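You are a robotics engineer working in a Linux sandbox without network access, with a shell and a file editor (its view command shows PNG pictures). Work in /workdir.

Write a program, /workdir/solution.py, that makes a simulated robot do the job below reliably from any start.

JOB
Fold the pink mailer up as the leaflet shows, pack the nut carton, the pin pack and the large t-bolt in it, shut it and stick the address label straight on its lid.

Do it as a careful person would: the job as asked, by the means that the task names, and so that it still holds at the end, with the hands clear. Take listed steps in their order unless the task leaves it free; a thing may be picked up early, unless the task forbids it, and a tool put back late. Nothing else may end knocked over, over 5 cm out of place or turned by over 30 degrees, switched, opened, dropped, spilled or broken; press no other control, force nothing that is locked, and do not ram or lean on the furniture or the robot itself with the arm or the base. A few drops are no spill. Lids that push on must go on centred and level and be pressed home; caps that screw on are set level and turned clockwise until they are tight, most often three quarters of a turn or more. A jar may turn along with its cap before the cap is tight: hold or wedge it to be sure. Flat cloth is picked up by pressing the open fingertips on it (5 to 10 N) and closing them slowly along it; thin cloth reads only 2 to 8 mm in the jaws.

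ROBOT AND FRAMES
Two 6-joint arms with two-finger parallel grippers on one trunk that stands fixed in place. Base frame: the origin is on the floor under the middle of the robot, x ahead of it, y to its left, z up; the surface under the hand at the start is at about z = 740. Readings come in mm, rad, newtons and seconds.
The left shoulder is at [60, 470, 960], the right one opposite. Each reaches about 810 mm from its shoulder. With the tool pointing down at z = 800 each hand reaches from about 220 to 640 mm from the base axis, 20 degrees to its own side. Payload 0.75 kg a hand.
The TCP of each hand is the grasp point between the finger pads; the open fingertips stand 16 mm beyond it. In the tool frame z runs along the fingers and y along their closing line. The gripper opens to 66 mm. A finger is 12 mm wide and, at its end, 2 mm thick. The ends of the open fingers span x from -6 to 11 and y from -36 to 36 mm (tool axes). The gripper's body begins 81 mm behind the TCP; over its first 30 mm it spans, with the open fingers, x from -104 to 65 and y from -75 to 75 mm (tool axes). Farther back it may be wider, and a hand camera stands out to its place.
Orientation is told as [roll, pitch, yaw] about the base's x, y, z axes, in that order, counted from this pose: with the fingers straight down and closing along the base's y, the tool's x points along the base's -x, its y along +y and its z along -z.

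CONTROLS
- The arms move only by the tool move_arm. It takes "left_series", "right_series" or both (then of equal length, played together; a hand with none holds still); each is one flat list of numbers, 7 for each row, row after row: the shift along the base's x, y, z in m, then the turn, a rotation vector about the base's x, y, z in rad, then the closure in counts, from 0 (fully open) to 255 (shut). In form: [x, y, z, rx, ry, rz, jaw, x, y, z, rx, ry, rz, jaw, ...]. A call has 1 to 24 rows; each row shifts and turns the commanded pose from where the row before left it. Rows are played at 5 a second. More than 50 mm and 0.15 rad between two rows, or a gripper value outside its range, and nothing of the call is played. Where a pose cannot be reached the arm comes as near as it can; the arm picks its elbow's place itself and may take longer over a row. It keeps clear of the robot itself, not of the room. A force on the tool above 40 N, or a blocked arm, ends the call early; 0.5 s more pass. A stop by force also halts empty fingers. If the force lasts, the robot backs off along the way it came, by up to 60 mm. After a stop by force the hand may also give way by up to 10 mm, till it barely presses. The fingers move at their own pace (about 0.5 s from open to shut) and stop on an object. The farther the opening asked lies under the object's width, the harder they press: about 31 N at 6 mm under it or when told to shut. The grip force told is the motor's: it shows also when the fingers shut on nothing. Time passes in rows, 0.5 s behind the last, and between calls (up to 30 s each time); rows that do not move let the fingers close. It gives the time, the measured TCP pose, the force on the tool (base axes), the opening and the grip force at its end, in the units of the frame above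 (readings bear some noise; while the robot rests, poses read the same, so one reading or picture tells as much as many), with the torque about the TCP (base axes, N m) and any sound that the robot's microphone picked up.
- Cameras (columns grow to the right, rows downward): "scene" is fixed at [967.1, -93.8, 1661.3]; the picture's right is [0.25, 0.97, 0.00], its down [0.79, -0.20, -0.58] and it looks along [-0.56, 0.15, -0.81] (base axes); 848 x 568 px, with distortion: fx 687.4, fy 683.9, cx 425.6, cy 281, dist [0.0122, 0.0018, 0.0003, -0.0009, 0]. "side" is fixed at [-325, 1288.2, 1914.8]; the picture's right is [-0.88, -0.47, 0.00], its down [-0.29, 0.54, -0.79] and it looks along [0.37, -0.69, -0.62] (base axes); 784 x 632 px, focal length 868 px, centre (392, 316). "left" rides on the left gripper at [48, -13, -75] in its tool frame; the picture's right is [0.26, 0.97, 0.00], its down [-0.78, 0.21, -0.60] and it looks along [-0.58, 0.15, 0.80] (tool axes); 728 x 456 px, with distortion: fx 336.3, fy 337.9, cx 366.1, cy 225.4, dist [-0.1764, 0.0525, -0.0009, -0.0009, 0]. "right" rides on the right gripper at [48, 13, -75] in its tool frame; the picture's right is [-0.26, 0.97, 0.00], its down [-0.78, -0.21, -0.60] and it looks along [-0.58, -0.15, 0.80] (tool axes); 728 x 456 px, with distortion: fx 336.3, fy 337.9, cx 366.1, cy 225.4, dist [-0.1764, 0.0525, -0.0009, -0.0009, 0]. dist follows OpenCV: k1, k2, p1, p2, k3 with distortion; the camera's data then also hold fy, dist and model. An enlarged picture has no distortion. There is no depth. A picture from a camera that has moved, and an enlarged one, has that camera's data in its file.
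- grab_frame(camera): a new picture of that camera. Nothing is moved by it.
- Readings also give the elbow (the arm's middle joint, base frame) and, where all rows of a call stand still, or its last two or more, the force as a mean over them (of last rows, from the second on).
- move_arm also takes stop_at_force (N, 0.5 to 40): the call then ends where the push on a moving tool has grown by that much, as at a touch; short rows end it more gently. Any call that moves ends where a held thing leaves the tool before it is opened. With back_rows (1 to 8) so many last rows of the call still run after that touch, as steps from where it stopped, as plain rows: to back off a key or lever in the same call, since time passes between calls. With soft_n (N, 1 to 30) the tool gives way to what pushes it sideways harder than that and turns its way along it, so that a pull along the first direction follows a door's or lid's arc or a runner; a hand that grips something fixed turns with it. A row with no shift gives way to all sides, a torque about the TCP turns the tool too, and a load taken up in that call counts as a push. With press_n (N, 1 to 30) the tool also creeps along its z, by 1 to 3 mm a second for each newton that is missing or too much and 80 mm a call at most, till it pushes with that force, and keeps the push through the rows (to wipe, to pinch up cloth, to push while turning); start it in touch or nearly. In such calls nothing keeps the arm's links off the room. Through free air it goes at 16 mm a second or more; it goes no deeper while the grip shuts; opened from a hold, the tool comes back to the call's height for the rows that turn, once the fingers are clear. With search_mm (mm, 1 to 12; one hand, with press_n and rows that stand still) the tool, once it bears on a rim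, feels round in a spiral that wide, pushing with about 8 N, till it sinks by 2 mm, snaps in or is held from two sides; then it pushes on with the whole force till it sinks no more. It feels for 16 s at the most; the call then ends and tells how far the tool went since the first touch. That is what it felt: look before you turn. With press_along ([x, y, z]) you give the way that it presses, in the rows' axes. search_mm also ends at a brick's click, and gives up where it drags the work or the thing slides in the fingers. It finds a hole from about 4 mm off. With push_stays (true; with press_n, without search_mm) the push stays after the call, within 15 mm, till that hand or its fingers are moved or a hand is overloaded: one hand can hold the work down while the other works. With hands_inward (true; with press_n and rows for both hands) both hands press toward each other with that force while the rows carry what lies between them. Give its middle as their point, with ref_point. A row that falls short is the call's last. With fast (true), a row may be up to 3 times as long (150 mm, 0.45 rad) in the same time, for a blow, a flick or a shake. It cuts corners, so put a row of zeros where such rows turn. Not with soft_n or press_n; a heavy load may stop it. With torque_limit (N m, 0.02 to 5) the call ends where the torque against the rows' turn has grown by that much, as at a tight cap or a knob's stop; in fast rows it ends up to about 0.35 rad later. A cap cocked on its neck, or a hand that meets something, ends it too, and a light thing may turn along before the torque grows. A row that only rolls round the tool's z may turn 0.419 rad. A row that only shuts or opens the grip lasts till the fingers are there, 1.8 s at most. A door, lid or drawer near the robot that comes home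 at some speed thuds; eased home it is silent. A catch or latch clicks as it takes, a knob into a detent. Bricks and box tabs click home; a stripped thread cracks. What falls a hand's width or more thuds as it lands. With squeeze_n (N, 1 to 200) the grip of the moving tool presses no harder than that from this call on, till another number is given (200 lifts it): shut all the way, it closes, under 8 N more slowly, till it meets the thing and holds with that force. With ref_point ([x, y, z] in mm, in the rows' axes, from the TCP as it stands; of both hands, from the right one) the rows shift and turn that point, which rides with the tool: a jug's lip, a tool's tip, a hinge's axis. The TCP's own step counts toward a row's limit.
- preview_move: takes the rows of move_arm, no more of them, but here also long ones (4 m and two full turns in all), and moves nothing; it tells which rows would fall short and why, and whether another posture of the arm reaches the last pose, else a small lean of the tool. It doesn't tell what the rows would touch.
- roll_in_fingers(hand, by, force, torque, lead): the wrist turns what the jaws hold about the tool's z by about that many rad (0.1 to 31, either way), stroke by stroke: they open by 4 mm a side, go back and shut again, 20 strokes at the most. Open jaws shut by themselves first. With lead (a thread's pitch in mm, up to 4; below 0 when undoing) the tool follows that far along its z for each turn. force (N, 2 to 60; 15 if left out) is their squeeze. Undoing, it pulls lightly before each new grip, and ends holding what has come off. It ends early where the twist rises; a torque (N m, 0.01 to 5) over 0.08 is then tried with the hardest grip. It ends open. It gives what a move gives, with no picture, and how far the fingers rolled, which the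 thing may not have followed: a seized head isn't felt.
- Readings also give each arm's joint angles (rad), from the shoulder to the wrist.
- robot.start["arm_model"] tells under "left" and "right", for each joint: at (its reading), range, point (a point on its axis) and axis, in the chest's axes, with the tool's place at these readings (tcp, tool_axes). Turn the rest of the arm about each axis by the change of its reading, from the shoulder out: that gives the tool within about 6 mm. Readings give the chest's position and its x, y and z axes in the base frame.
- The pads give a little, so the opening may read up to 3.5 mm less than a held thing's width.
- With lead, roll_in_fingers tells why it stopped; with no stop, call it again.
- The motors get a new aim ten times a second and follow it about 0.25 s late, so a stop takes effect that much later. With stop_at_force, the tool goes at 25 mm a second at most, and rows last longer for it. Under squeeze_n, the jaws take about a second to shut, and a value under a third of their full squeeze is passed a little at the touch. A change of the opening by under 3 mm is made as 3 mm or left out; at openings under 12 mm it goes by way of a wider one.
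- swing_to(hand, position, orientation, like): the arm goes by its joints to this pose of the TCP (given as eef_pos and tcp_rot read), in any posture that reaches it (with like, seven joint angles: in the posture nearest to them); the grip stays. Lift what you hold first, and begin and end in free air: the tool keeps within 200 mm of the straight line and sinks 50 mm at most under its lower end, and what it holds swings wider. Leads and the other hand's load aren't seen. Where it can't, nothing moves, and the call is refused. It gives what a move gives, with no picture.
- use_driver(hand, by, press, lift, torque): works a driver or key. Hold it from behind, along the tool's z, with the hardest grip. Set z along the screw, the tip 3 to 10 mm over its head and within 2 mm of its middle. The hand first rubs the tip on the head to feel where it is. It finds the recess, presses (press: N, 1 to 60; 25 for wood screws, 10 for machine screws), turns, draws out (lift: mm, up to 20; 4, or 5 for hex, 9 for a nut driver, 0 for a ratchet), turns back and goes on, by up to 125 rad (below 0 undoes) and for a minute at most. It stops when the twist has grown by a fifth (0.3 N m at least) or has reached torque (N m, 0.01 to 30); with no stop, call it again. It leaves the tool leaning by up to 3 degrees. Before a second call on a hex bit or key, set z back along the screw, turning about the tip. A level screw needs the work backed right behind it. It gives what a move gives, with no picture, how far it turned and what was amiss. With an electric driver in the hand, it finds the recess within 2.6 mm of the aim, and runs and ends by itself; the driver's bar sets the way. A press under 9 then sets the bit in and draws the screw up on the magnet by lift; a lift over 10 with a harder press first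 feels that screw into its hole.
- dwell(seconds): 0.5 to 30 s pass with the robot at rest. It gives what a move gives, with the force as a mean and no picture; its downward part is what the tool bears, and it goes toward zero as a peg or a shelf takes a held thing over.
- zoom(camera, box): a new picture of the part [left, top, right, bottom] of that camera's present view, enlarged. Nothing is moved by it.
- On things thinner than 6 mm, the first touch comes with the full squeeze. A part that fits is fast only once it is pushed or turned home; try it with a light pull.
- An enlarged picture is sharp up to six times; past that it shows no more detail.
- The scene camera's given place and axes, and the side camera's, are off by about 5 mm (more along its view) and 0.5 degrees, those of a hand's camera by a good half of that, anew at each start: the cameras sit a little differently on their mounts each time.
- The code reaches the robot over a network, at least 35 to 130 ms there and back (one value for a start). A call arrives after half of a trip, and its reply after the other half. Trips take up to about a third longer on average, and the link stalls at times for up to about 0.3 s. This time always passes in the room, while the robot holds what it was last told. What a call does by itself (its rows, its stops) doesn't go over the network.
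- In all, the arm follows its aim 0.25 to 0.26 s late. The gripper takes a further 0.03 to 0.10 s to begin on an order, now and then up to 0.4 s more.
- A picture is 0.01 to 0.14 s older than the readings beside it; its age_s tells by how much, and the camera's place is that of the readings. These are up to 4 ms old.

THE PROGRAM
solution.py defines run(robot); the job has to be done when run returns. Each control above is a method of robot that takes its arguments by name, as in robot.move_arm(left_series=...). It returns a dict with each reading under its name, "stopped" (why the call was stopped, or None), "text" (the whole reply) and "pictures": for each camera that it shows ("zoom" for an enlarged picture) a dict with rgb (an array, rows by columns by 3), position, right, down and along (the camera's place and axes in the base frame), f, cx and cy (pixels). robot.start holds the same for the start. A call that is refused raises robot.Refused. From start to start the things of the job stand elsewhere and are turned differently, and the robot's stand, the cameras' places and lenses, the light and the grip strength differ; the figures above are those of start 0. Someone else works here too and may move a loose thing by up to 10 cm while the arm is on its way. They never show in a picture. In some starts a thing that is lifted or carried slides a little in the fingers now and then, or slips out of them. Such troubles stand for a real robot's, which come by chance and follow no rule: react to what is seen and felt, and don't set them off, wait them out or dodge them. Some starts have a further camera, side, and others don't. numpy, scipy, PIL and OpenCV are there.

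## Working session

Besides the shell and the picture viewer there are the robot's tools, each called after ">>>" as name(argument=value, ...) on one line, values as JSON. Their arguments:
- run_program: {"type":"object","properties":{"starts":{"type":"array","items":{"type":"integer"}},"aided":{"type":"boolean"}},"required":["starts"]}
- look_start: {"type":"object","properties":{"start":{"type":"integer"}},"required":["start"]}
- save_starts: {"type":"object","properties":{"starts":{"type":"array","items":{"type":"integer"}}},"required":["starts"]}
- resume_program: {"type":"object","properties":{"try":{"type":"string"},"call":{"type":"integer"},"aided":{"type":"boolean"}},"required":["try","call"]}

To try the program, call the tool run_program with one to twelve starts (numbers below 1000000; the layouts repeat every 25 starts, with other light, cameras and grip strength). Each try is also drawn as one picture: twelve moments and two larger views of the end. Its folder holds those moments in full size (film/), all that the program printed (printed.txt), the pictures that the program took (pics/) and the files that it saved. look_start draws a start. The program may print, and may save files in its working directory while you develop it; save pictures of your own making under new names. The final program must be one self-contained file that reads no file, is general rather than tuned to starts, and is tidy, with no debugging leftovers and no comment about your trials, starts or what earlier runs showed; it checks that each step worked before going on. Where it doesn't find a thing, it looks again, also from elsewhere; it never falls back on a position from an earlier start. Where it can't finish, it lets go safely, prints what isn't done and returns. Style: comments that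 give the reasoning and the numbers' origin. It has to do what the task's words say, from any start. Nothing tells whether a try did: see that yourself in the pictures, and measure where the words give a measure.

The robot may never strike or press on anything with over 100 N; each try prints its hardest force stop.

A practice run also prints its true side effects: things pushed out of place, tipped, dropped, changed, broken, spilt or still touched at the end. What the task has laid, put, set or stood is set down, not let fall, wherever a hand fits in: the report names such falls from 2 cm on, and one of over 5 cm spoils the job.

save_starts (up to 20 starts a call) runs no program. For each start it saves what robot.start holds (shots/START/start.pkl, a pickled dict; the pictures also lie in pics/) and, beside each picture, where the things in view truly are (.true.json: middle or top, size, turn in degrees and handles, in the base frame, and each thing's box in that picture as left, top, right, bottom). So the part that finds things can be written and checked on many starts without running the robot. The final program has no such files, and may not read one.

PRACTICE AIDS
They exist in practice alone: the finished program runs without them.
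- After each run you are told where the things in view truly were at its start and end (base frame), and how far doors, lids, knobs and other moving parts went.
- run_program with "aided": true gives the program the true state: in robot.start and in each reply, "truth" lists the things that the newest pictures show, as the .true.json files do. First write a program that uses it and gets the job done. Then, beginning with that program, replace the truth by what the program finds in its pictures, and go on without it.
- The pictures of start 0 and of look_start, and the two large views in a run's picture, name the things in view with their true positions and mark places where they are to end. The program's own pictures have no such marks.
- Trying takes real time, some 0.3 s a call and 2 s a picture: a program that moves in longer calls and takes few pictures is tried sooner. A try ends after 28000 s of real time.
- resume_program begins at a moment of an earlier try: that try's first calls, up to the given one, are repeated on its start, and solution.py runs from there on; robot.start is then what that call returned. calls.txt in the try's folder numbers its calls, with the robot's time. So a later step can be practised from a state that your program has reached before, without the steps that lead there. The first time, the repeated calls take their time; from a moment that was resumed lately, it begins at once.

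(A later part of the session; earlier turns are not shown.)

```bash
cd /workdir && cat src/e_plan.py src/e_things.py
```

```text
# ---------------------------------------------------------------------------------------------
# Keeping clear. The hand is a set of solids measured on pictures of it, in the tool's x, its y and
# the distance behind the fingertips. Everything else is a cloud of points.
# ---------------------------------------------------------------------------------------------
HAND_BLOCKS = np.array([[(-25, -75, 87), (22, 75, 115)],  # rail
                        [(20, -25, 87), (64, 25, 110)],  # camera
                        [(-116, -23, 104), (-25, 23, 155)],  # bracket opposite the camera
                        [(-38, -36, 115), (36, 36, 245)]], float)  # wrist
FOREARM_RADIUS = 38.0
# The plate that the arms stand on overhangs the table up to x = 170; their feet taper upward from it.
PLATE = np.array([(x, y, z) for x, z in ((170, 775), (170, 803), (170, 833), (140, 833), (105, 833), (70, 833))
                  for y in range(-590, 591, 20)]
                 + [(60 + r * np.cos(a), y + r * np.sin(a), z) for r, z in ((85, 865), (70, 900), (55, 935))
                    for a in np.linspace(-1.6, 1.6, 11) for y in (-470, 470)], float)


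# The robot refuses poses that it believes to touch the plate. Its belief, as preview_move tells it, is
# met within 4 mm by these balls (x, y, z from the fingertips, radius) on the hand as the motors read it.
HAND_BALLS = np.array([(x, s * y, -depth, r) for s in (-1, 1) for x, y, depth, r in (
    (-3, 31, 11, 18), (-4, 38, 41, 26), (-4, 38, 70, 39), (-4, 54, 99, 31), (-75, 0, 141, 51), (38, 11, 105, 29))], float)


def believed_gap(hand, q):
    tcp, axes = forward(hand, q)
    balls = tcp + (HAND_BALLS[:, :3] + TIP) @ axes.T
    return (np.hypot((balls[:, 0] - 170).clip(0), (balls[:, 2] - 823).clip(0)) - HAND_BALLS[:, 3]).min()


def finger_size(depth):
    return np.minimum(5.5 + 0.36 * depth, 28), np.minimum(1.5 + 0.45 * depth, 26)


def block_rims(low, high, step):
    (x0, y0, z0), (x1, y1, z1) = low, high
    ring = along_lines([(x0, y0), (x0, y1), (x1, y1), (x1, y0)], step)
    return np.vstack([np.column_stack([ring, np.full(len(ring), z)]) for z in np.linspace(z0, z1, int((z1 - z0) / 35) + 2)])


BODY_POINTS = np.vstack([block_rims(*block, 26) for block in HAND_BLOCKS])


def opening_at(jaw):
    return 66 * (1 - jaw / 255)


@functools.cache
def hand_points(opening):
    fingers = [(i * finger_size(d)[0], j * (opening / 2 + finger_size(d)[1]), d)
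               for d in (0, 14, 28, 42, 56, 70) for i in (-1, 0, 1) for j in (-1, 1)]
    return np.vstack([fingers, BODY_POINTS]) * (1, 1, -1)


def finger_solids(way):
    """The corners of a solid round each finger."""
    half = opening_at(way.jaw) / 2
    return [way.tip + np.array([(i * (finger_size(d)[0] + 2), s * (half + y), -d) for d in (-2, 30, 60, 80) for i in (-1, 1)
                                for y in (-2, finger_size(d)[1] + 2)]) @ way.axes.T for s in (-1, 1)]


def hand_gap(way, points):
    """The least distance from the hand to the points; below 0 where one lies inside it."""
    p = (points - way.tip) @ way.axes * (1, 1, -1)
    p = p[(np.abs(p - (-26, 0, 122)) < (140, 125, 175)).all(1)]
    if not len(p):
        return 50.0
    out = np.maximum(HAND_BLOCKS[:, None, 0] - p, p - HAND_BLOCKS[:, None, 1])
    gap = (np.linalg.norm(out.clip(0), axis=2) + out.max(2).clip(max=0)).min()
    wide, thick = finger_size(p[:, 2])
    fingers = np.max([0.94 * (np.abs(p[:, 0]) - wide), -p[:, 2], p[:, 2] - 88,
                      0.91 * (np.abs(p[:, 1]) - opening_at(way.jaw) / 2 - thick)], 0)
    return min(gap, fingers.min(), 50.0)


class Posed:
    """An arm at a waypoint."""

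    def __init__(self, arm, way, q):
        self.way, self.q = way, q
        elbow, wrist = chain(arm.hand, q + arm.offsets)[:2]
        self.forearm = wrist + arm.shift + np.outer(np.arange(9) / 8, elbow - wrist)
        self.points = way.tip + hand_points(round(opening_at(way.jaw))) @ way.axes.T
        self.load = way.tip + arm.load @ way.axes.T

    def gap_to(self, points):
        if not len(points):
            return 50.0
        return min(hand_gap(self.way, points), cdist(self.forearm, points).min() - FOREARM_RADIUS,
                   cdist(self.load, points).min(initial=60) - 4)

    def gap_to_arm(self, other):
        if cdist(self.points[::7], other.points[::7]).min() > 110:
            return 50.0
        return min(self.gap_to(other.points), other.gap_to(self.points),
                   cdist(self.forearm, other.forearm).min() - 2 * FOREARM_RADIUS)


def posed_now(arm):
    return Posed(arm, Way(*arm.pose(), arm.goal.jaw), arm.q)


def lack(have, want):
    """0 where there is as much as wanted, 1 where there is none; it goes on rising from there."""
    return (max(want - have, 0) / want) ** 2


def follow(arm, ways):
    """The arm at each of the waypoints, and a cost for the worst posture; None where it cannot follow."""
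    path, cost = [], 0.0
    for way in ways:
        q = arm.joints_for(way.tip, way.axes, path[-1] if path else None)
        if q is None or (spare := np.minimum(q - JOINT_MIN, JOINT_MAX - q) - 0.08).min() < 0:
            return None
        # A straight wrist or elbow makes the joints race.
        cost = max(cost, 6 * lack(q[4], 0.55) + 6 * lack(q[2] - 0.25, 0.55) + 0.05 * q[3] ** 2 + 0.01 * q[5] ** 2
                   + 9 * lack(believed_gap(arm.hand, q) - 5, 15) + 5 * lack(spare[[0, 1, 3, 5]].min(), 0.3))
        path.append(q)
    return [Posed(arm, way, q) for way, q in zip(ways, path)], cost


# A stroke that costs 2 just grazes the card or passes a thing at 7 mm. Up to FAIR it is taken as it is.
FAIR, HOPELESS = 4.0, 11.0


class Choice:
    def __init__(self, cost, option, poses):
        self.cost, self.option, self.poses = cost, option, poses


class Stroke:
    """The options (cost, option) of a hand for a stroke, given as ways(option) -> waypoints. Cost is added
    for a poor posture and for coming near the table, the things on it and the given points of card."""

    def __init__(self, rig, hand, options, ways, card=()):
        self.rig, self.hand, self.ways, self.card = rig, hand, ways, card
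        self.options, self.known = sorted(options, key=lambda o: o[0]), {}

    def judge(self, cost, option):
        poses, posture = follow(self.rig[self.hand], self.ways(option)) or ([], np.inf)
        cost += posture
        for weight, wanted, gap in ((8, 15, lambda p: p.points[36:, 2].min() - TABLE), (2, 8, lambda p: p.gap_to(self.card)),
                                    (8, 15, lambda p: p.gap_to(self.rig.room.points))):
            if cost < HOPELESS:
                cost += weight * lack(min(map(gap, poses)), wanted)
        return Choice(cost, option, poses)

    def best(self, others=(), count=1, limit=HOPELESS):
        """The cheapest choices, with cost added for coming near the given poses of the other arm."""
        best = []
        for i, (cost, option) in enumerate(self.options):
            if cost >= limit:
                break
            alone = self.known[i] = self.known.get(i) or self.judge(cost, option)
            cost = alone.cost
            for mine, other in ((mine, other) for mine in alone.poses[::-1] for other in others):
                if cost >= limit:
                    break
                cost = max(cost, alone.cost + 8 * lack(mine.gap_to_arm(other), 25))
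            if cost < limit:
                best = sorted(best + [Choice(cost, option, alone.poses)], key=lambda c: c.cost)[:count]
                limit = best[-1].cost if len(best) == count else limit
        return best


def best_hand(rig, hands, options, ways, card, what, others=()):
    """The hand that does a stroke at the least cost, and how."""
    plans = [(hand, plan) for hand in hands for plan in Stroke(rig, hand, options, ways, card).best(others, 1, rig.limit)]
    if not plans:
        raise Trouble(f'the hands cannot get at the {what}')
    hand, plan = min(plans, key=lambda each: each[1].cost)
    rig.cost = max(rig.cost, plan.cost)
    return hand, plan


def best_pair(rig, firsts, seconds, what):
    """The cheapest way to do one of the strokes `firsts` while the other hand does its stroke in `seconds`."""
    best, limit = None, rig.limit
    for hand, first in sorted(((s.hand, c) for s in firsts for c in s.best((), 8, limit)), key=lambda each: each[1].cost):
        for second in seconds[other_hand(hand)].best(first.poses, 1, limit - first.cost - 0.1):
            best, limit = (hand, first, second), first.cost + second.cost
    if best is None:
        raise Trouble(f'the hands cannot get at the {what}')
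    rig.cost = max(rig.cost, limit)
    return best


def other_hand(hand):
    return 'left' if hand == 'right' else 'right'


def travel(rig, hand, q, jaw=None, card=()):
    """Goes to the joint angles q through free air: straight in the joints where that is clear, else
    by way of higher places."""
    arm, other = rig[hand], posed_now(rig[other_hand(hand)])
    jaw = arm.goal.jaw if jaw is None else jaw
    start = arm.joints_for(arm.goal.tip, arm.goal.axes, arm.q)
    start = arm.q if start is None else start

    def raised(q, by):
        tip, axes = arm.pose(q)
        for inward in (0.3, 0.7, 1.2):
            up = arm.joints_for(tip + by * (UP + inward * unit((shoulder(hand) - tip) * (0.3, 1, 0))), axes, q)
            if up is not None and (up > JOINT_MIN + 0.05).all() and (up < JOINT_MAX - 0.05).all():
                return up
        return q

    def poses_on(corners):
        poses = []
        for a, b in zip(corners, corners[1:]):
            (p0, a0), (p1, a1) = arm.pose(a), arm.pose(b)
            count = int(max(np.linalg.norm(p1 - p0) / 30, (np.abs(b - a) * (19, 19, 14, 9, 9, 9)).max())) + 1
            poses += [Posed(arm, Way(*arm.pose(x), jaw), x) for x in np.linspace(a, b, count + 1)[1:]]
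        return poses

    def gaps(p):
        return vec(p.points[:, 2].min() - TABLE, p.gap_to(rig.room.points), p.gap_to_arm(other) - 10, p.gap_to(card) + 8,
                   believed_gap(hand, p.q))

    wanted = np.minimum(20, np.minimum(*[gaps(Posed(arm, Way(*arm.pose(x), jaw), x)) for x in (start, q)]) - 2)
    routes = [[], [raised(start, 50), raised(q, 50)], [raised(start, 120), raised(q, 120)],
              [raised(start, 100), arm.lookout, raised(q, 100)], [raised(start, 190), raised(q, 190)]]
    best = None
    for route in routes:
        poses = poses_on([start, *route, q])
        spare = min((gaps(p) - wanted).min() for p in poses)
        if best is None or spare > best[0]:
            best = spare, poses
        if spare >= 0:
            break
    if best[0] < -12:
        raise Trouble(f'there is no clear way for the {hand} hand')
    rig.move({hand: [p.way for p in best[1]]}, step=48)


def go_home(rig, hand, card=()):
    q = rig[hand].lookout
    if np.abs(q - rig[hand].q).max() > 0.1:
        travel(rig, hand, q, card=card)
    if rig[hand].goal.jaw != OPEN:
        rig.move({hand: Way(jaw=OPEN)}, rest=2)


# ---------------------------------------------------------------------------------------------
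# Seeing the other things. Each is a few blocks with a colour, measured on pictures of it. It is
# searched for in a view from above, and then moved till it covers its colours in the pictures.
# ---------------------------------------------------------------------------------------------
def block_corners(low, high):
    return np.array([(x, y, z) for x in (low[0], high[0]) for y in (low[1], high[1]) for z in (low[2], high[2])], float)


class Thing:
    """parts: (colour or None for any, low corner, high corner), from the middle of the thing's foot.
    A later part hides an earlier one."""

    def __init__(self, name, *parts):
        self.name = name
        self.parts = [(colour, block_corners(low, high)) for colour, low, high in parts]
        self.rims = np.vstack([block_rims(low, high, 15) for colour, low, high in parts if colour])
        self.middle = (self.rims.min(0) + self.rims.max(0)) / 2


class Item(Thing):
    """It is gripped `balance` from its middle, where it is `waist` wide, with `squeeze` N, and goes
    into the box `place` to the left of the middle."""

    def __init__(self, name, waist, balance, squeeze, place, *parts):
        super().__init__(name, *parts)
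        self.waist, self.balance, self.squeeze, self.place = waist, balance, squeeze, place


ITEMS = [Item('nut carton', 30, 0, 8, 0, ('blue', (-39, -15, 0), (39, 15, 17)), (None, (-34, -12, 17), (34, 12, 17))),
         Item('pin pack', 20, 3, 8, -43, ('yellow', (-35, -10, 0), (27, 10, 17)), ('grey', (28, -10, 2), (35, 10, 17)),
              (None, (-28, -5, 18), (27, 5, 18))),
         Item('large t-bolt', 16, 9, 25, 42, ('steel', (-45, -7.5, 6), (35, 7.5, 10)), ('steel', (35, -17, 1), (45, 17, 15)))]
BOARD = Thing('board', ('brown', (-60, -95, 0), (60, 95, 12)), (None, (-42, -82, 12), (42, 82, 12)))
# The origin of the feeder lies under the middle of the label's free end.
FEEDER = Thing('label', ('grey', (23, -59, 0), (143, 59, 65)), ('dark', (34, -58, 75), (138, 58, 75)),
               ('white', (0, -30, 75), (80, 30, 75)), (None, (5, -26, 75), (76, 26, 75)))

CELL = 2.5
CELLS = np.stack(np.meshgrid(np.arange(130, 760, CELL), np.arange(-720, 720, CELL), indexing='ij'), -1)


def on_cells(z):
    return np.dstack([CELLS, np.full(CELLS.shape[:2], z)])


def convex(pixels):
    """The hull of the pixels as OpenCV wants it for drawing to a sixteenth of a pixel."""
    return cv2.convexHull(np.round(16 * pixels.clip(-3000, 3000)).astype(np.int32))


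class View:
    """A picture from a hand that is at `way`. For each colour it holds 1 where a pixel has it, -1
    where it has not, and 0 where the fingers are or, if a window is given by its corners, outside that."""

    def __init__(self, camera, way, window=None):
        self.camera = camera = camera.plain()
        self.scale = camera.focal[0] / (camera.place[2] - TABLE)
        light, magenta, blue = colours(camera.rgb, 1.0).transpose(2, 0, 1)
        free = (camera.rgb.max(2) > 0).astype(np.uint8)
        if window is not None:
            free &= cv2.fillConvexPoly(0 * free, convex(camera.project(window)), 1, shift=4)
        for finger in finger_solids(way):
            cv2.fillConvexPoly(free, convex(camera.project(finger)), 0, shift=4)

        def above(values, limit, span):
            return np.clip((values - limit) / span, -1, 1)

        def square(mm):
            return np.ones((int(mm * self.scale) | 1,) * 2, np.uint8)

        # Wood has blue at about -0.48 and grey things within 0.16 of 0. The board is 0.11 more magenta
        # than the table, and it and the feeder are 0.5 to 1.1 darker than the brightest thing nearby.
        plain = np.minimum(above(-magenta, -0.22, 0.08), above(magenta, -0.27, 0.08))
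        grey = np.minimum(plain, above(-np.abs(blue - 0.04), -0.28, 0.1))
        wood = np.minimum(plain, above(-blue, 0.24, 0.1))
        shade = cv2.dilate(light, square(90)) - light
        table = np.median(np.append(magenta[(wood > 0.5) & (shade < 0.3) & (free > 0)], -0.08))
        brown = above((magenta - table) / 0.11 + shade / 0.8, 1.1, 0.4)
        # The white panel on the carton, inside its blue rim, must not pass for steel.
        carton = above(blue, 0.28, 0.12)
        steel = np.minimum(above(light, 3.9, 0.3), -cv2.morphologyEx(carton, cv2.MORPH_CLOSE, square(30)))
        self.colours = {name: (free * values).astype(np.float32) for name, values in dict(
            blue=carton, yellow=above(-magenta, 0.27, 0.08), grey=grey,
            steel=np.minimum(grey, steel), brown=np.minimum(wood, brown), wood=wood,
            white=np.minimum(grey, above(-shade, -0.42, 0.2)), dark=np.minimum(grey, above(shade, 0.42, 0.2))).items()}

    def from_above(self, colour, z):
        points = on_cells(z)
        return np.nan_to_num(sample(self.colours[colour], self.camera.project(points)))

    def match(self, thing, frame):
        """Square millimetres of the thing that have its colours less those that have not, and all of them."""
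        parts = [self.camera.project(frame(corners)) for _, corners in thing.parts]
        low = np.floor(np.vstack(parts).min(0)).clip(-400, 1200).astype(int)
        high = np.ceil(np.vstack(parts).max(0)).clip(-400, 1200).astype(int) + 1
        mask = np.zeros((high - low)[::-1], np.uint8)
        for i, pixels in enumerate(parts):
            cv2.fillConvexPoly(mask, convex(pixels - low), i + 1, shift=4)
        (x0, y0), (x1, y1) = (np.clip(corner, 0, self.camera.rgb.shape[1::-1]) for corner in (low, high))
        shown, total = mask[y0 - low[1]:y1 - low[1], x0 - low[0]:x1 - low[0]], vec(0, 0)
        for i, (colour, _) in enumerate(thing.parts):
            if colour:
                total[1] += (mask == i + 1).sum()
                if x1 > x0 and y1 > y0:
                    total[0] += self.colours[colour][y0:y1, x0:x1][shown == i + 1].sum()
        return total / self.scale ** 2


def mosaic(views, colour, z):
    layers = [view.from_above(colour, z) for view in views]
    return np.sum(layers, 0) / np.abs(layers).sum(0).clip(1)


def search(thing, views, level, allowed):
    """The best place for a thing among the allowed cells. Its colour counts against it in a rim round
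    it, so that large things of the same colour do not pass for it."""
    reach = int(np.linalg.norm(thing.rims[:, :2], axis=1).max() / CELL) + 7
    masks = np.zeros((2 * reach + 1,) * 2, np.uint8)
    for i, (_, corners) in enumerate(thing.parts):
        cv2.fillConvexPoly(masks, convex(corners[:, 1::-1] / CELL + reach), i + 1, shift=4)
    rim = cv2.dilate(masks, np.ones((13, 13))).astype(bool) & ~cv2.dilate(masks, np.ones((5, 5))).astype(bool)
    patterns = {}
    for i, (colour, _) in enumerate(thing.parts):
        if colour:
            patterns[colour] = patterns.get(colour, 0) + np.float32(masks == i + 1)
    patterns[thing.parts[0][0]] -= np.float32(0.7 * rim * sum(p.sum() for p in patterns.values()) / rim.sum())
    maps = {colour: mosaic(views, colour, level + 1.7 * thing.middle[2]) for colour in patterns}
    best = -np.inf, None
    for yaw in range(0, 360, 10):
        spin = cv2.getRotationMatrix2D((reach, reach), yaw, 1)
        score = sum(cv2.filter2D(maps[colour], -1, cv2.warpAffine(pattern, spin, masks.shape), borderType=cv2.BORDER_CONSTANT)
                    for colour, pattern in patterns.items())
        cell = np.unravel_index(np.where(allowed, score, -np.inf).argmax(), score.shape)
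        if score[cell] > best[0]:
            best = score[cell], Frame(*CELLS[cell], rad(yaw), level)
    return best[1]


def refine(thing, views, frame):
    """The thing's frame near a guess, and the share of it that has its colours in the best picture."""
    def varied(x):
        return Frame(*(frame.origin[:2] + x[:2]), frame.yaw + x[2] / 50, frame.origin[2])

    views = [view for view in views if view.camera.shows(frame(thing.rims)).any()]
    if not views:
        return frame, 0.0
    for step in (4, 1.5):
        frame = varied(climb(lambda x: sum(view.match(thing, varied(x))[0] for view in views), 3, step, 0.2))
    return frame, max(hit / (area + 1) for hit, area in (view.match(thing, frame) for view in views))


def cell_of(points):
    return (points[:, :2] - CELLS[0, 0]) / CELL


def footprint(points):
    cells = np.zeros(CELLS.shape[:2], np.uint8)
    return cv2.fillConvexPoly(cells, convex(cell_of(points)[:, ::-1]), 1, shift=4)


def table_top(views):
    """The cells of the table, as far as the pictures show it. Thin strips of its colour are other things."""
    bare = cv2.morphologyEx(np.uint8(mosaic(views, 'wood', TABLE) > 0.3), cv2.MORPH_OPEN, np.ones((13, 13)))
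    _, parts, sizes, _ = cv2.connectedComponentsWithStats(cv2.dilate(bare, np.ones((5, 5))))
    large = (sizes[:, cv2.CC_STAT_AREA] > 0.1 * bare.sum())[parts] & (bare > 0)
    return footprint(CELLS[large]) if large.any() else bare


def find_clutter(views, known):
    """The cells beyond the work where no picture shows bare table, save for the known things: the leaflet."""
    wood = np.array([view.from_above('wood', TABLE) for view in views])
    bare = cv2.morphologyEx(np.uint8(wood.max(0) > 0.5), cv2.MORPH_OPEN, np.ones((5, 5)))
    taken = (wood.min(0) < -0.5) & (bare == 0) & (CELLS[..., 0] > 480) & (np.abs(CELLS[..., 1]) < 370)
    for points in known:
        taken &= footprint(points) == 0
    return cv2.morphologyEx(np.uint8(taken), cv2.MORPH_OPEN, np.ones((11, 11)))


class Room:
    """All that the hands and the mailer have to keep clear of. frames tells where the things stand."""

    def __init__(self, frames, clutter=np.zeros(CELLS.shape[:2], np.uint8), table=np.uint8(CELLS[..., 0] > 170)):
        self.frames, self.clutter, self.table = frames, clutter, table
        (self.edge, right), (_, left) = CELLS[table > 0].min(0), CELLS[table > 0].max(0)
        solids = [frame(thing.rims) for thing, frame in frames.items()]
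        # The clutter is taken for a wall on its near side, leaning back less than the leaflet does.
        walls = [(CELLS[column.argmax(), 0, 0] + 0.2 * z, y, TABLE + z) for column, y in zip(clutter.T[::8], CELLS[0, ::8, 1])
                 if column.any() for z in range(0, 300, 30)]
        # Rails and the like stand beyond the ends of the table.
        walls += [(x, y, TABLE + z) for x in range(280, 620, 35) for y in (right - 110, left + 110) for z in range(40, 330, 35)]
        self.points = np.vstack([PLATE, walls, *solids])
        low = [footprint(points[points[:, 2] < TABLE + 70]) for points in solids]
        self.gaps = [CELL * cv2.distanceTransform(np.uint8(cells == 0), cv2.DIST_L2, 5).clip(max=999)
                     for cells in (sum(low, 0 * clutter), clutter)]

    def having(self, thing, frame):
        return Room({**self.frames, thing: frame}, self.clutter, self.table)

    def without(self, *things):
        return Room({thing: frame for thing, frame in self.frames.items() if thing not in things}, self.clutter, self.table)

    def gap(self, points):
        """How far the points are from the things and the clutter, seen from above."""
        height = points[:, 2:] - TABLE
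        return min(gaps[tuple(np.round(cell_of(p)).astype(int).clip(0, np.subtract(gaps.shape, 1)).T)].min()
                   for gaps, p in zip(self.gaps, (points[height[:, 0] < 85], points - height * (0.2, 0, 0))))
```

```bash
cd /workdir && cat src/e_view.py src/i_main.py
```

```text
# ---------------------------------------------------------------------------------------------
# Looking round.
# ---------------------------------------------------------------------------------------------
def arm_axes(hand, point, lean, swing=0.0, roll=0.0):
    """Tool axes told from the upright plane through the shoulder and a point."""
    d = point - shoulder(hand)
    return about_z(np.arctan2(d[1], d[0])) @ about_x(swing) @ about_y(-lean) @ DOWN_TOOL @ about_z(roll)


def reach_toward(arm, tip, axes):
    """Joint angles for a pose, or for the nearest one on the way to the middle of the arm's reach."""
    middle = shoulder(arm.hand) + vec(270, -170 * SIDE[arm.hand], 30)
    for share in np.arange(0, 1.01, 0.04):
        q = arm.joints_for(tip + share * (middle - tip), axes)
        if q is not None and q[2] > 0.55 and q[4] > 0.3 and (q > JOINT_MIN + 0.1).all() and (q < JOINT_MAX - 0.1).all():
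            return q
    raise Trouble(f'the {arm.hand} hand does not get near {np.round(tip)}')


def set_lookouts(rig, frame):
    """Each hand waits 235 mm to its side of the mailer, where its camera sees it between the open fingers."""
    for hand, s in SIDE.items():
        tip = vec(np.clip(frame.origin[0] - 30, 290, 360), frame.origin[1] + 235 * s, 950)
        rig[hand].lookout = reach_toward(rig[hand], tip, about_z(-1.4 * s) @ about_y(-0.42) @ DOWN_TOOL)


def look_down(rig, hand, point, distance, card=()):
    """Sets a hand's camera so that it has the point in the upper part of its picture, clear of the fingers."""
    def stroke(option):
        axes = arm_axes(hand, point, *option)
        return [Way(point - axes @ (vec(42, 0, -91) + distance * vec(-0.24, 0, 0.97)), axes, OPEN)]

    options = [(2 * (lean + 0.1) ** 2 + 2 * swing ** 2 + 0.3 * roll ** 2, (lean, swing, roll))
               for lean in np.arange(-0.2, 0.9, 0.15) for swing in (-0.3, 0, 0.3) for roll in (-0.7, 0, 0.7)]
    go_home(rig, other_hand(hand), card)
    plans = Stroke(rig, hand, options, stroke, card).best([posed_now(rig[other_hand(hand)])], 1, 6)
    for plan in plans:
        travel(rig, hand, plan.poses[0].q, OPEN, card)
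    return bool(plans)


# Tip (u, v, height) over the blank, then lean, swing and roll, for the left hand; mirrored for the right.
CALIBRATION_POSES = [((-40, 130, 230), 0.1, 0, -0.6), ((-60, 110, 150), 0.45, 0.3, -0.9), ((-40, 40, 140), 0.35, -0.3, 0),
                     ((60, 100, 130), 0.1, 0.25, 0.7), ((20, 190, 130), 0.55, -0.1, 0.2), ((-30, 120, 210), -0.1, -0.2, -0.3)]


def view_from(rig, hand, points=None):
    return View(rig.look(hand) if points is None else rig.look_at(hand, points), posed_now(rig[hand]).way)


def around(points, margin):
    return block_rims(points.min(0) - (margin, margin, 0), points.max(0) + (margin, margin, 0), 30)


def find_blank(rig):
    """The rough frame of the flat blank, seen with the hands at several places if need be."""
    for y in (0, -120, 120):
        set_lookouts(rig, Frame(360, y, 0))
        for hand in sorted(SIDE, key=lambda h: -rig[h].tcp[1] * SIDE[h]):
            go_home(rig, hand)
        blank, share = rough_blank([rig.look(name) for name in ('scene', *SIDE)])
        if share > 0.6:
            return blank
    raise Trouble('the mailer is not to be seen')


def calibrate(rig):
    """Finds the blank, and fits the errors of both arms to pictures of it. Gives the mailer and the views."""
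    for _ in range(3):
        blank, taken = find_blank(rig), []
        set_lookouts(rig, blank)
        go_home(rig, 'right')
        for hand, s in SIDE.items():
            arm = rig[hand]
            for pose in CALIBRATION_POSES + [None]:
                q = arm.lookout
                if pose:
                    (u, v, z), lean, swing, roll = pose
                    tip = blank(u, v * s, z)
                    tip[0] = max(tip[0], 260)
                    q = reach_toward(arm, tip, arm_axes(hand, tip, lean, swing * s, roll * s))
                travel(rig, hand, q, OPEN)
                told = Camera(rig.robot.grab_frame(camera=hand)['pictures'][hand])
                found = camera_from_blank(told, blank)
                if found:
                    taken.append((hand, (arm.q, arm.tcp, arm.tcp_axes), told, *found))
        if min(sum(each[0] == hand for each in taken) for hand in SIDE) < 5:
            continue
        blank, misfit = fit_arms(rig, taken, blank)
        for arm in rig.arms.values():
            arm.goal = Way(*arm.pose(), OPEN)
        # Pictures that do not agree mean that the blank was moved between them.
        if np.percentile(misfit, 80) < 12:
            set_lookouts(rig, blank)
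            return Mailer(blank), [View(rig[hand].true_camera(told, state), Way(*rig[hand].pose(state[0]), OPEN))
                                   for hand, state, told, *_ in taken]
    raise Trouble('the pictures of the mailer do not agree')


def survey(rig, mailer, loose, hands=SIDE, twice=True):
    """Takes the hands to their lookouts and gives the mailer as they see it; see fit_mailer."""
    for attempt in range(4):
        for hand in hands:
            go_home(rig, hand, mailer.cloud())
        if not rig.real:
            return mailer
        states = [mailer] + [mailer.bent({name: a}) for name, angles in loose.items() for a in angles]
        points = around(np.vstack([state.point(*each) for state in states for each in zip(PANELS, CORNERS)]), 15 + 100 * attempt)
        cameras = [rig.look_at(hand, points) for hand in hands] + [rig.look('scene') for _ in range(attempt > 1)]
        if len(hands) == 1 and twice:
            # One view leaves the distance in doubt, so the hand goes round to the front for a second.
            hand, spin = hands[0], about_z(0.75 * SIDE[hands[0]])
            tip, axes = rig[hand].pose(rig[hand].lookout)
            tip = mailer.frame.origin + spin @ (tip - mailer.frame.origin) + 30 * UP
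            travel(rig, hand, reach_toward(rig[hand], np.maximum(tip, (215, -999, 0)), spin @ axes), card=mailer.cloud())
            cameras.append(rig.look_at(hand, points))
        seen, sights = fit_mailer(cameras, mailer, loose)
        shift, mailer = np.linalg.norm(seen.frame.origin - mailer.frame.origin), seen
        # A mailer that has shifted far may be cut off in the enlarged pictures, so they are taken again.
        if shift < 20 and attempt != 2 and min(sight.share(seen) for sight in sights) > 0.75:
            return seen
        set_lookouts(rig, seen.frame)
    raise Trouble('the mailer does not look as it should')


# Places that the cameras are aimed at to search the table, each hand's own side first.
SEARCH_AIMS = [(350, 290), (620, 130), (260, 250), (480, 330), (330, 30)]


def support(rig, mailer, point):
    """The level on which an item at this point lies."""
    board = rig.room.frames.get(BOARD)
    if board and (np.abs(board.local(point)[:2]) < (60, 95)).all():
        return TABLE + 12
    return TABLE + CARD * in_box(mailer, point)


def in_box(mailer, point):
    return (np.abs(mailer.frame.local(point)[:2]) < (50, 78)).all()


def stands_alone(thing, views, frame):
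    """Tells whether a thing's colours end where the thing does, as those of a rail or the floor do not."""
    size = np.ptp(thing.rims, axis=0)[:2] + 4
    beside = [Frame(*frame(*by * size, 0)[:2], frame.yaw, frame.origin[2]) for by in ((1, 0), (-1, 0), (0, 1), (0, -1))]
    here, *others = (sum(view.match(thing, each)[0] for view in views) for each in (frame, *beside))
    return sorted(others)[-2] < 0.3 * here


def spot(rig, mailer, thing, views, near=None):
    """The frame of a thing on the table, within 150 mm of `near` if that is given, or None."""
    allowed = (CELLS[..., 0] > 180) & (rig.room.table > 0)
    if near:
        allowed &= np.linalg.norm(CELLS - near(thing.middle)[:2], axis=2) < 150
    frame = search(thing, views, near.origin[2] if near else TABLE, allowed)
    if thing in ITEMS:
        frame.origin[2] = support(rig, mailer, frame.origin)
    frame, share = refine(thing, views, frame)
    return frame if share > (0.4 if near else 0.25) and stands_alone(thing, views, frame) else None


def spot_in_box(rig, mailer, item):
    """The frame of an item in the box, or None. Only what is seen through the box's mouth counts."""
    mouth, floor = (mailer.frame(block_corners((-u, -v, z), (u, v, z))) for u, v, z in ((52, 80, 58), (42, 70, 0)))
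    for hand in SIDE:
        if look_down(rig, hand, mailer.frame(0, item.place / 2, 0), 270, mailer.cloud()):
            views = [View(rig.look_at(hand, np.vstack([mouth, floor])), posed_now(rig[hand]).way, mouth)]
            frame, share = refine(item, views, search(item, views, TABLE + CARD, footprint(floor) > 0))
            # Steel mirrors the pink walls, so that only a strip of it has its own colour.
            if share > 0.12 and in_box(mailer, frame.origin):
                return frame


def locate(rig, mailer, thing, hand, views=None):
    """Looks closely at a thing where it was last seen. If it is not there, both hands search the table
    for it; their pictures are added to `views`."""
    card, views = mailer.cloud(), [] if views is None else views

    def confirm(guess):
        for each in (hand, other_hand(hand)) if guess else ():
            if look_down(rig, each, guess(thing.middle), 330 if thing is FEEDER else 420, card):
                return spot(rig, mailer, thing, [view_from(rig, each, around(guess(thing.rims), 45))], guess)

    def looks():
        last = rig.room.frames.get(thing)
        if last and not in_box(mailer, last.origin):
            yield confirm(last)
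        if thing in ITEMS:
            yield spot_in_box(rig, mailer, thing)
        for each, (x, y) in ((each, aim) for each in (hand, other_hand(hand)) for aim in SEARCH_AIMS):
            if look_down(rig, each, vec(x, y * SIDE[each] - 90 * (each == 'right'), TABLE), 460, card):
                views.append(view_from(rig, each))
                yield confirm(spot(rig, mailer, thing, views[-1:]))

    for frame in filter(None, looks()):
        rig.room = rig.room.having(thing, frame)
        return frame
    raise Trouble(f'the {thing.name} is not to be seen')


def look_round(rig, mailer, views):
    """Finds the board with its items, the label's feeder, the leaflet and the extent of the table."""
    for hand, things in (('left', [BOARD, *ITEMS]), ('right', [FEEDER])):
        locate(rig, mailer, things[0], hand, views)
        view = view_from(rig, hand, around(rig.room.frames[things[0]](things[0].rims), 45))
        views.append(view_from(rig, hand))
        for item in things[1:]:
            frame = spot(rig, mailer, item, [view], rig.room.frames[BOARD])
            rig.room = rig.room.having(item, frame) if frame else rig.room
        if look_down(rig, hand, vec(650, -75 + 125 * SIDE[hand], TABLE), 460):
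            views.append(view_from(rig, hand))
        go_home(rig, hand)
    known = [mailer.point(*each) for each in zip(PANELS, CORNERS)]
    things = [frame(thing.rims) for thing, frame in rig.room.frames.items()]
    table = footprint(np.vstack([on_cells(TABLE)[table_top(views) > 0], *known, *things]))
    known += [frame(around(thing.rims, 35)) for thing, frame in rig.room.frames.items()]
    rig.room = Room(rig.room.frames, find_clutter(views, known), table)


# ---------------------------------------------------------------------------------------------
# Sliding the mailer to where the hands have room for their work.
# ---------------------------------------------------------------------------------------------
def part_way(start, end, share):
    return Frame(*(start.origin + share * (end.origin - start.origin))[:2], start.yaw + share * wrap(end.yaw - start.yaw))


def distance(a, b):
    """How far the outer parts of the mailer move between two frames."""
    return np.linalg.norm(a.origin - b.origin) + 130 * abs(wrap(a.yaw - b.yaw))


def carried(way, start, end, push=(0, 0, 0)):
    return Way(end(start.local(way.tip)), end.axes @ start.axes.T @ way.axes, way.jaw, push)


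def slide(rig, mailer, goal):
    """Two hands slide the flat card by pressing on it, as fingers cling to it better than the table
    does (0.4 of the load). One hand takes the finished box by a side wall."""
    start, boxed = mailer.frame, mailer.is_boxed()
    spots = on_own_side((5, 115), (-25, 120), (20, 60), *([(165, 55), (80, 55)] if mailer.angles['back'] < 3 else []))
    holds = {hand: wall_pinch(mailer, hand) if boxed else Press(mailer, spots, 10) for hand in SIDE}

    def ways(hand, option):
        way = holds[hand].stroke(hand, option)
        return way + [carried(w, start, goal) for w in (way[-1], way[0])]

    strokes = {hand: Stroke(rig, hand, hold.options(hand), functools.partial(ways, hand), mailer.cloud(hold.touched))
               for hand, hold in holds.items()}
    if boxed:
        grips = dict(sorted(((hand, plan) for hand in SIDE for plan in strokes[hand].best()), key=lambda each: each[1].cost)[:1])
    else:
        grips = dict(zip(SIDE, best_pair(rig, [strokes['left']], strokes, 'mailer')[1:]))
    if not grips:
        raise Trouble('the hands cannot get at the box')
    paths = {}
    for hand, plan in grips.items():
        way = plan.poses[-3].way
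        travel(rig, hand, plan.poses[0].q, way.jaw, mailer.cloud())
        holds[hand].take(rig, hand, way)
        pull = 0.4 * unit(carried(way, start, goal).tip - way.tip + 1e-6)
        paths[hand] = [carried(way, start, part_way(start, goal, share), (0, 0, 0) if boxed else 10 * (pull - UP))
                       for share in np.linspace(0, 1, 7)]
    rig.move(paths, step=7, free=False, rest=2)
    for hand in grips:
        holds[hand].release(rig, hand)
    set_lookouts(rig, goal)


def route(rig, mailer, goal):
    """Frames by way of which the mailer gets to the goal without meeting anything, or None."""
    start = mailer.frame
    rims = np.vstack([start.local(mailer.point(name, RIMS[name])) for name in PANELS])
    least = min(rig.room.gap(start(rims)) - 2, 6)
    x, _, z = goal(rims).T
    # The base has to stay on the table, and what stands up has to stay clear of the robot's plate.
    if rig.room.gap(goal(rims)) < 10 or x[:len(RIMS['base'])].min() < rig.room.edge or x[z > TABLE + 20].min(initial=999) < 195:
        return None
    (x0, y0), (x1, y1) = start.origin[:2], goal.origin[:2]
    for corners in ([], [(x0, y0, goal.yaw)], [(x1, y1, start.yaw)], [(x0, y1, goal.yaw)], [(x1, y0, start.yaw)]):
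        frames = [start, *(Frame(*corner) for corner in corners), goal]
        if all(rig.room.gap(part_way(a, b, share)(rims)) >= least for a, b in zip(frames, frames[1:]) for share in np.linspace(0, 1, 9)):
            return frames[1:]


def slide_to(rig, mailer, goal):
    for frame in route(rig, mailer, goal):
        for _ in range(6):
            left = distance(mailer.frame, frame)
            if left < 9:
                break
            end = part_way(mailer.frame, frame, 1 / np.ceil(left / 110))
            slide(rig, mailer, end)
            mailer = survey(rig, Mailer(end, mailer.angles), {})
    return mailer


# ---------------------------------------------------------------------------------------------
# The job.
# ---------------------------------------------------------------------------------------------
class Step:
    """acts: the ways to do it, as functions of the rig and the mailer. It is done when the panel of
    its name stands at `least` degrees or more; `usual` are the angles that it should leave, and
    `loose` the ranges of those that are measured after it."""

    def __init__(self, what, acts, panel=None, least=None, usual=(), loose=()):
        self.what, self.acts, self.panel, self.least, self.usual, self.loose = what, acts, panel, least, dict(usual), dict(loose)
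        self.attempts, self.finished = 0, False

    def done(self, mailer):
        return mailer.angles[self.panel] >= self.least if self.panel else self.finished


def bend(what, panel, least, usual, *acts, loose=()):
    return Step(f'{what} the {panel}', acts, panel, least, {panel: usual}, {panel: (-9, min(usual + 30, 111)), **dict(loose)})


def on(side, act):
    return lambda rig, m: act(rig, side, m)


def by_either_hand(act):
    return [on(hand, act) for hand in SIDE]


def creasing_steps():
    def lift(name, least, usual, *how):
        return bend('lift', name, least, usual, lambda rig, m: pinch_lift(rig, m, name, *how))

    steps = [lift(side + ' inner', 12, 20, 56.8, (0,), 5.5, 45, 10) for side in SIDE]
    steps += [lift('front', 6.5, 10, 58.3, (-40, 40, -65, 65), 3.5, 35, 12),
              bend('fold', 'front', 85, 88, fold_front, loose={side + ' front ear': (-30, 12) for side in SIDE})]
    for side in SIDE:
        steps += [lift(side + ' back ear', 8, 15, 49, (0,), 8, 35, 9), bend('fold', side + ' back ear', 80, 92, on(side, fold_back_ear))]
    return steps + [bend('raise', 'back', 36, 45, *by_either_hand(raise_back))]


def forming_steps():
    steps = [bend('fold', side + ' front ear', 80, 92, on(side, fold_front_ear), loose={'front': (66, 99)}) for side in SIDE]
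    return steps + [Step('form the box', by_either_hand(form_box), usual={**finished_side('left'), **finished_side('right')},
                         loose={'lid': (-12, 12)})]


def packing_steps():
    return [Step(f'pack the {item.name}', [lambda rig, m, item=item: pack(rig, m, item)]) for item in ITEMS]


def shutting_steps():
    def flap(hand):
        return lambda rig, m: fold_on_lid(rig, hand, m, 'flap', [(215.5, v * SIDE[hand]) for v in (30, 45)], 40,
                                          LidPinch(m, other_hand(hand)), 118, 2)

    def wing(hand):
        return lambda rig, m: fold_on_lid(rig, hand, m, hand + ' wing', [(u, 77.5 * SIDE[hand]) for u in (150, 158)], 36,
                                          wall_pinch(m, other_hand(hand)), 175, 0)

    upright = {'lid': (-12, 24)}
    return [bend('fold', 'flap', 45, 63, *map(flap, SIDE), loose=upright),
            *(bend('fold', side + ' wing', 80, 88, wing(side), loose=upright) for side in SIDE),
            bend('lower', 'lid', 28, 42, lower_lid, loose={'flap': (42, 90)}),
            Step('shut the lid', [shut_lid], 'lid', 86, {'lid': 90, 'flap': 90}, {'lid': (30, 96), 'flap': (42, 99)}),
            Step('stick the label on', [stick_label]), Step('press the label down', [press_label])]


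def rehearse(rig, mailer, step, limit=HOPELESS):
    """The cost of the cheapest way to do a step, and that way."""
    best = np.inf, None
    for act in step.acts:
        rehearsal = Rehearsal(rig, mailer.frame, min(limit, best[0]))
        try:
            act(rehearsal, mailer)
            best = rehearsal.cost, act
        except Trouble:
            pass
    return best


def best_place(rig, mailer, steps):
    """Where the most of the steps can be done one after the other at a fair cost, or else the first best."""
    def worth(frame):
        state, total = Mailer(frame, mailer.angles), 0.0
        for step in steps:
            cost = rehearse(rig, state, step, FAIR if total else HOPELESS)[0]
            if cost > FAIR:
                return total or -cost
            total, state = total + 10 - cost ** 2 / 2, state.bent(step.usual)
        return total

    # On a bare table the arms work best at these places: near and askew on the flat blank, then square and farther out.
    usual = Frame(340, 0, -0.25) if mailer.angles['back'] < 30 else Frame(385, -10, 0)

    def promise(frame):
        x, y, _ = frame.origin - usual.origin
        return (x / 45) ** 2 + (y / 60) ** 2 + ((frame.yaw - usual.yaw) / 0.4) ** 2 + distance(frame, mailer.frame) / 200

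    frames = [Frame(x, y, rad(yaw)) for x in range(280, 431, 10) for y in range(-200, 101, 10) for yaw in range(-48, 49, 4)]
    here = worth(mailer.frame)
    tried = [(here + (4 if here > 0 else 0.5), mailer.frame)]
    for frame in sorted(frames, key=promise):
        best = max(total for total, _ in tried)
        if best > 7.5 * len(steps) or len(tried) > (16 if best > 14 else 30 if best > 0 else 70):
            break
        if all(distance(frame, other) > 20 + len(tried) / 2 for _, other in tried) and route(rig, mailer, frame):
            tried.append((worth(frame), frame))
    return max(tried, key=lambda each: each[0])[1]


def work_through(rig, mailer, steps):
    """Does the first step that is not done, looks at the result, and so on till all are done."""
    cost = np.inf
    while left := [step for step in steps if not step.done(mailer)]:
        step, usual = left[0], {}
        step.attempts += 1
        if step.attempts > 6:
            raise Trouble(f'could not {step.what}')
        try:
            if cost < np.inf:
                cost, act = rehearse(rig, mailer, step)
            for bearable in (FAIR, FAIR + 2):
                if cost > bearable:
                    goal = best_place(rig, mailer, left)
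                    mailer = mailer if goal is mailer.frame else slide_to(rig, mailer, goal)
                    cost, act = rehearse(rig, mailer, step)
            rig.check(act, 'there is no room for the hands')
            act(rig, mailer)
            step.finished, usual = True, step.usual
        except Trouble as trouble:
            print(f'{step.what}: {trouble}')
            withdraw(rig)
        mailer = survey(rig, mailer.bent(usual), step.loose)
        for each in steps:
            each.finished = each.done(mailer)
    return mailer


def run(robot):
    rig, stages = Rig(robot), [creasing_steps(), forming_steps(), packing_steps(), shutting_steps()]
    try:
        mailer, views = calibrate(rig)
        look_round(rig, mailer, views)
        mailer = survey(rig, mailer, {})
        for steps in stages:
            mailer = work_through(rig, mailer, steps)
    except (Trouble, robot.Refused) as trouble:
        print(f'Giving up: {trouble}. Not done:', ', '.join(step.what for steps in stages for step in steps if not step.finished))
        withdraw(rig)
```

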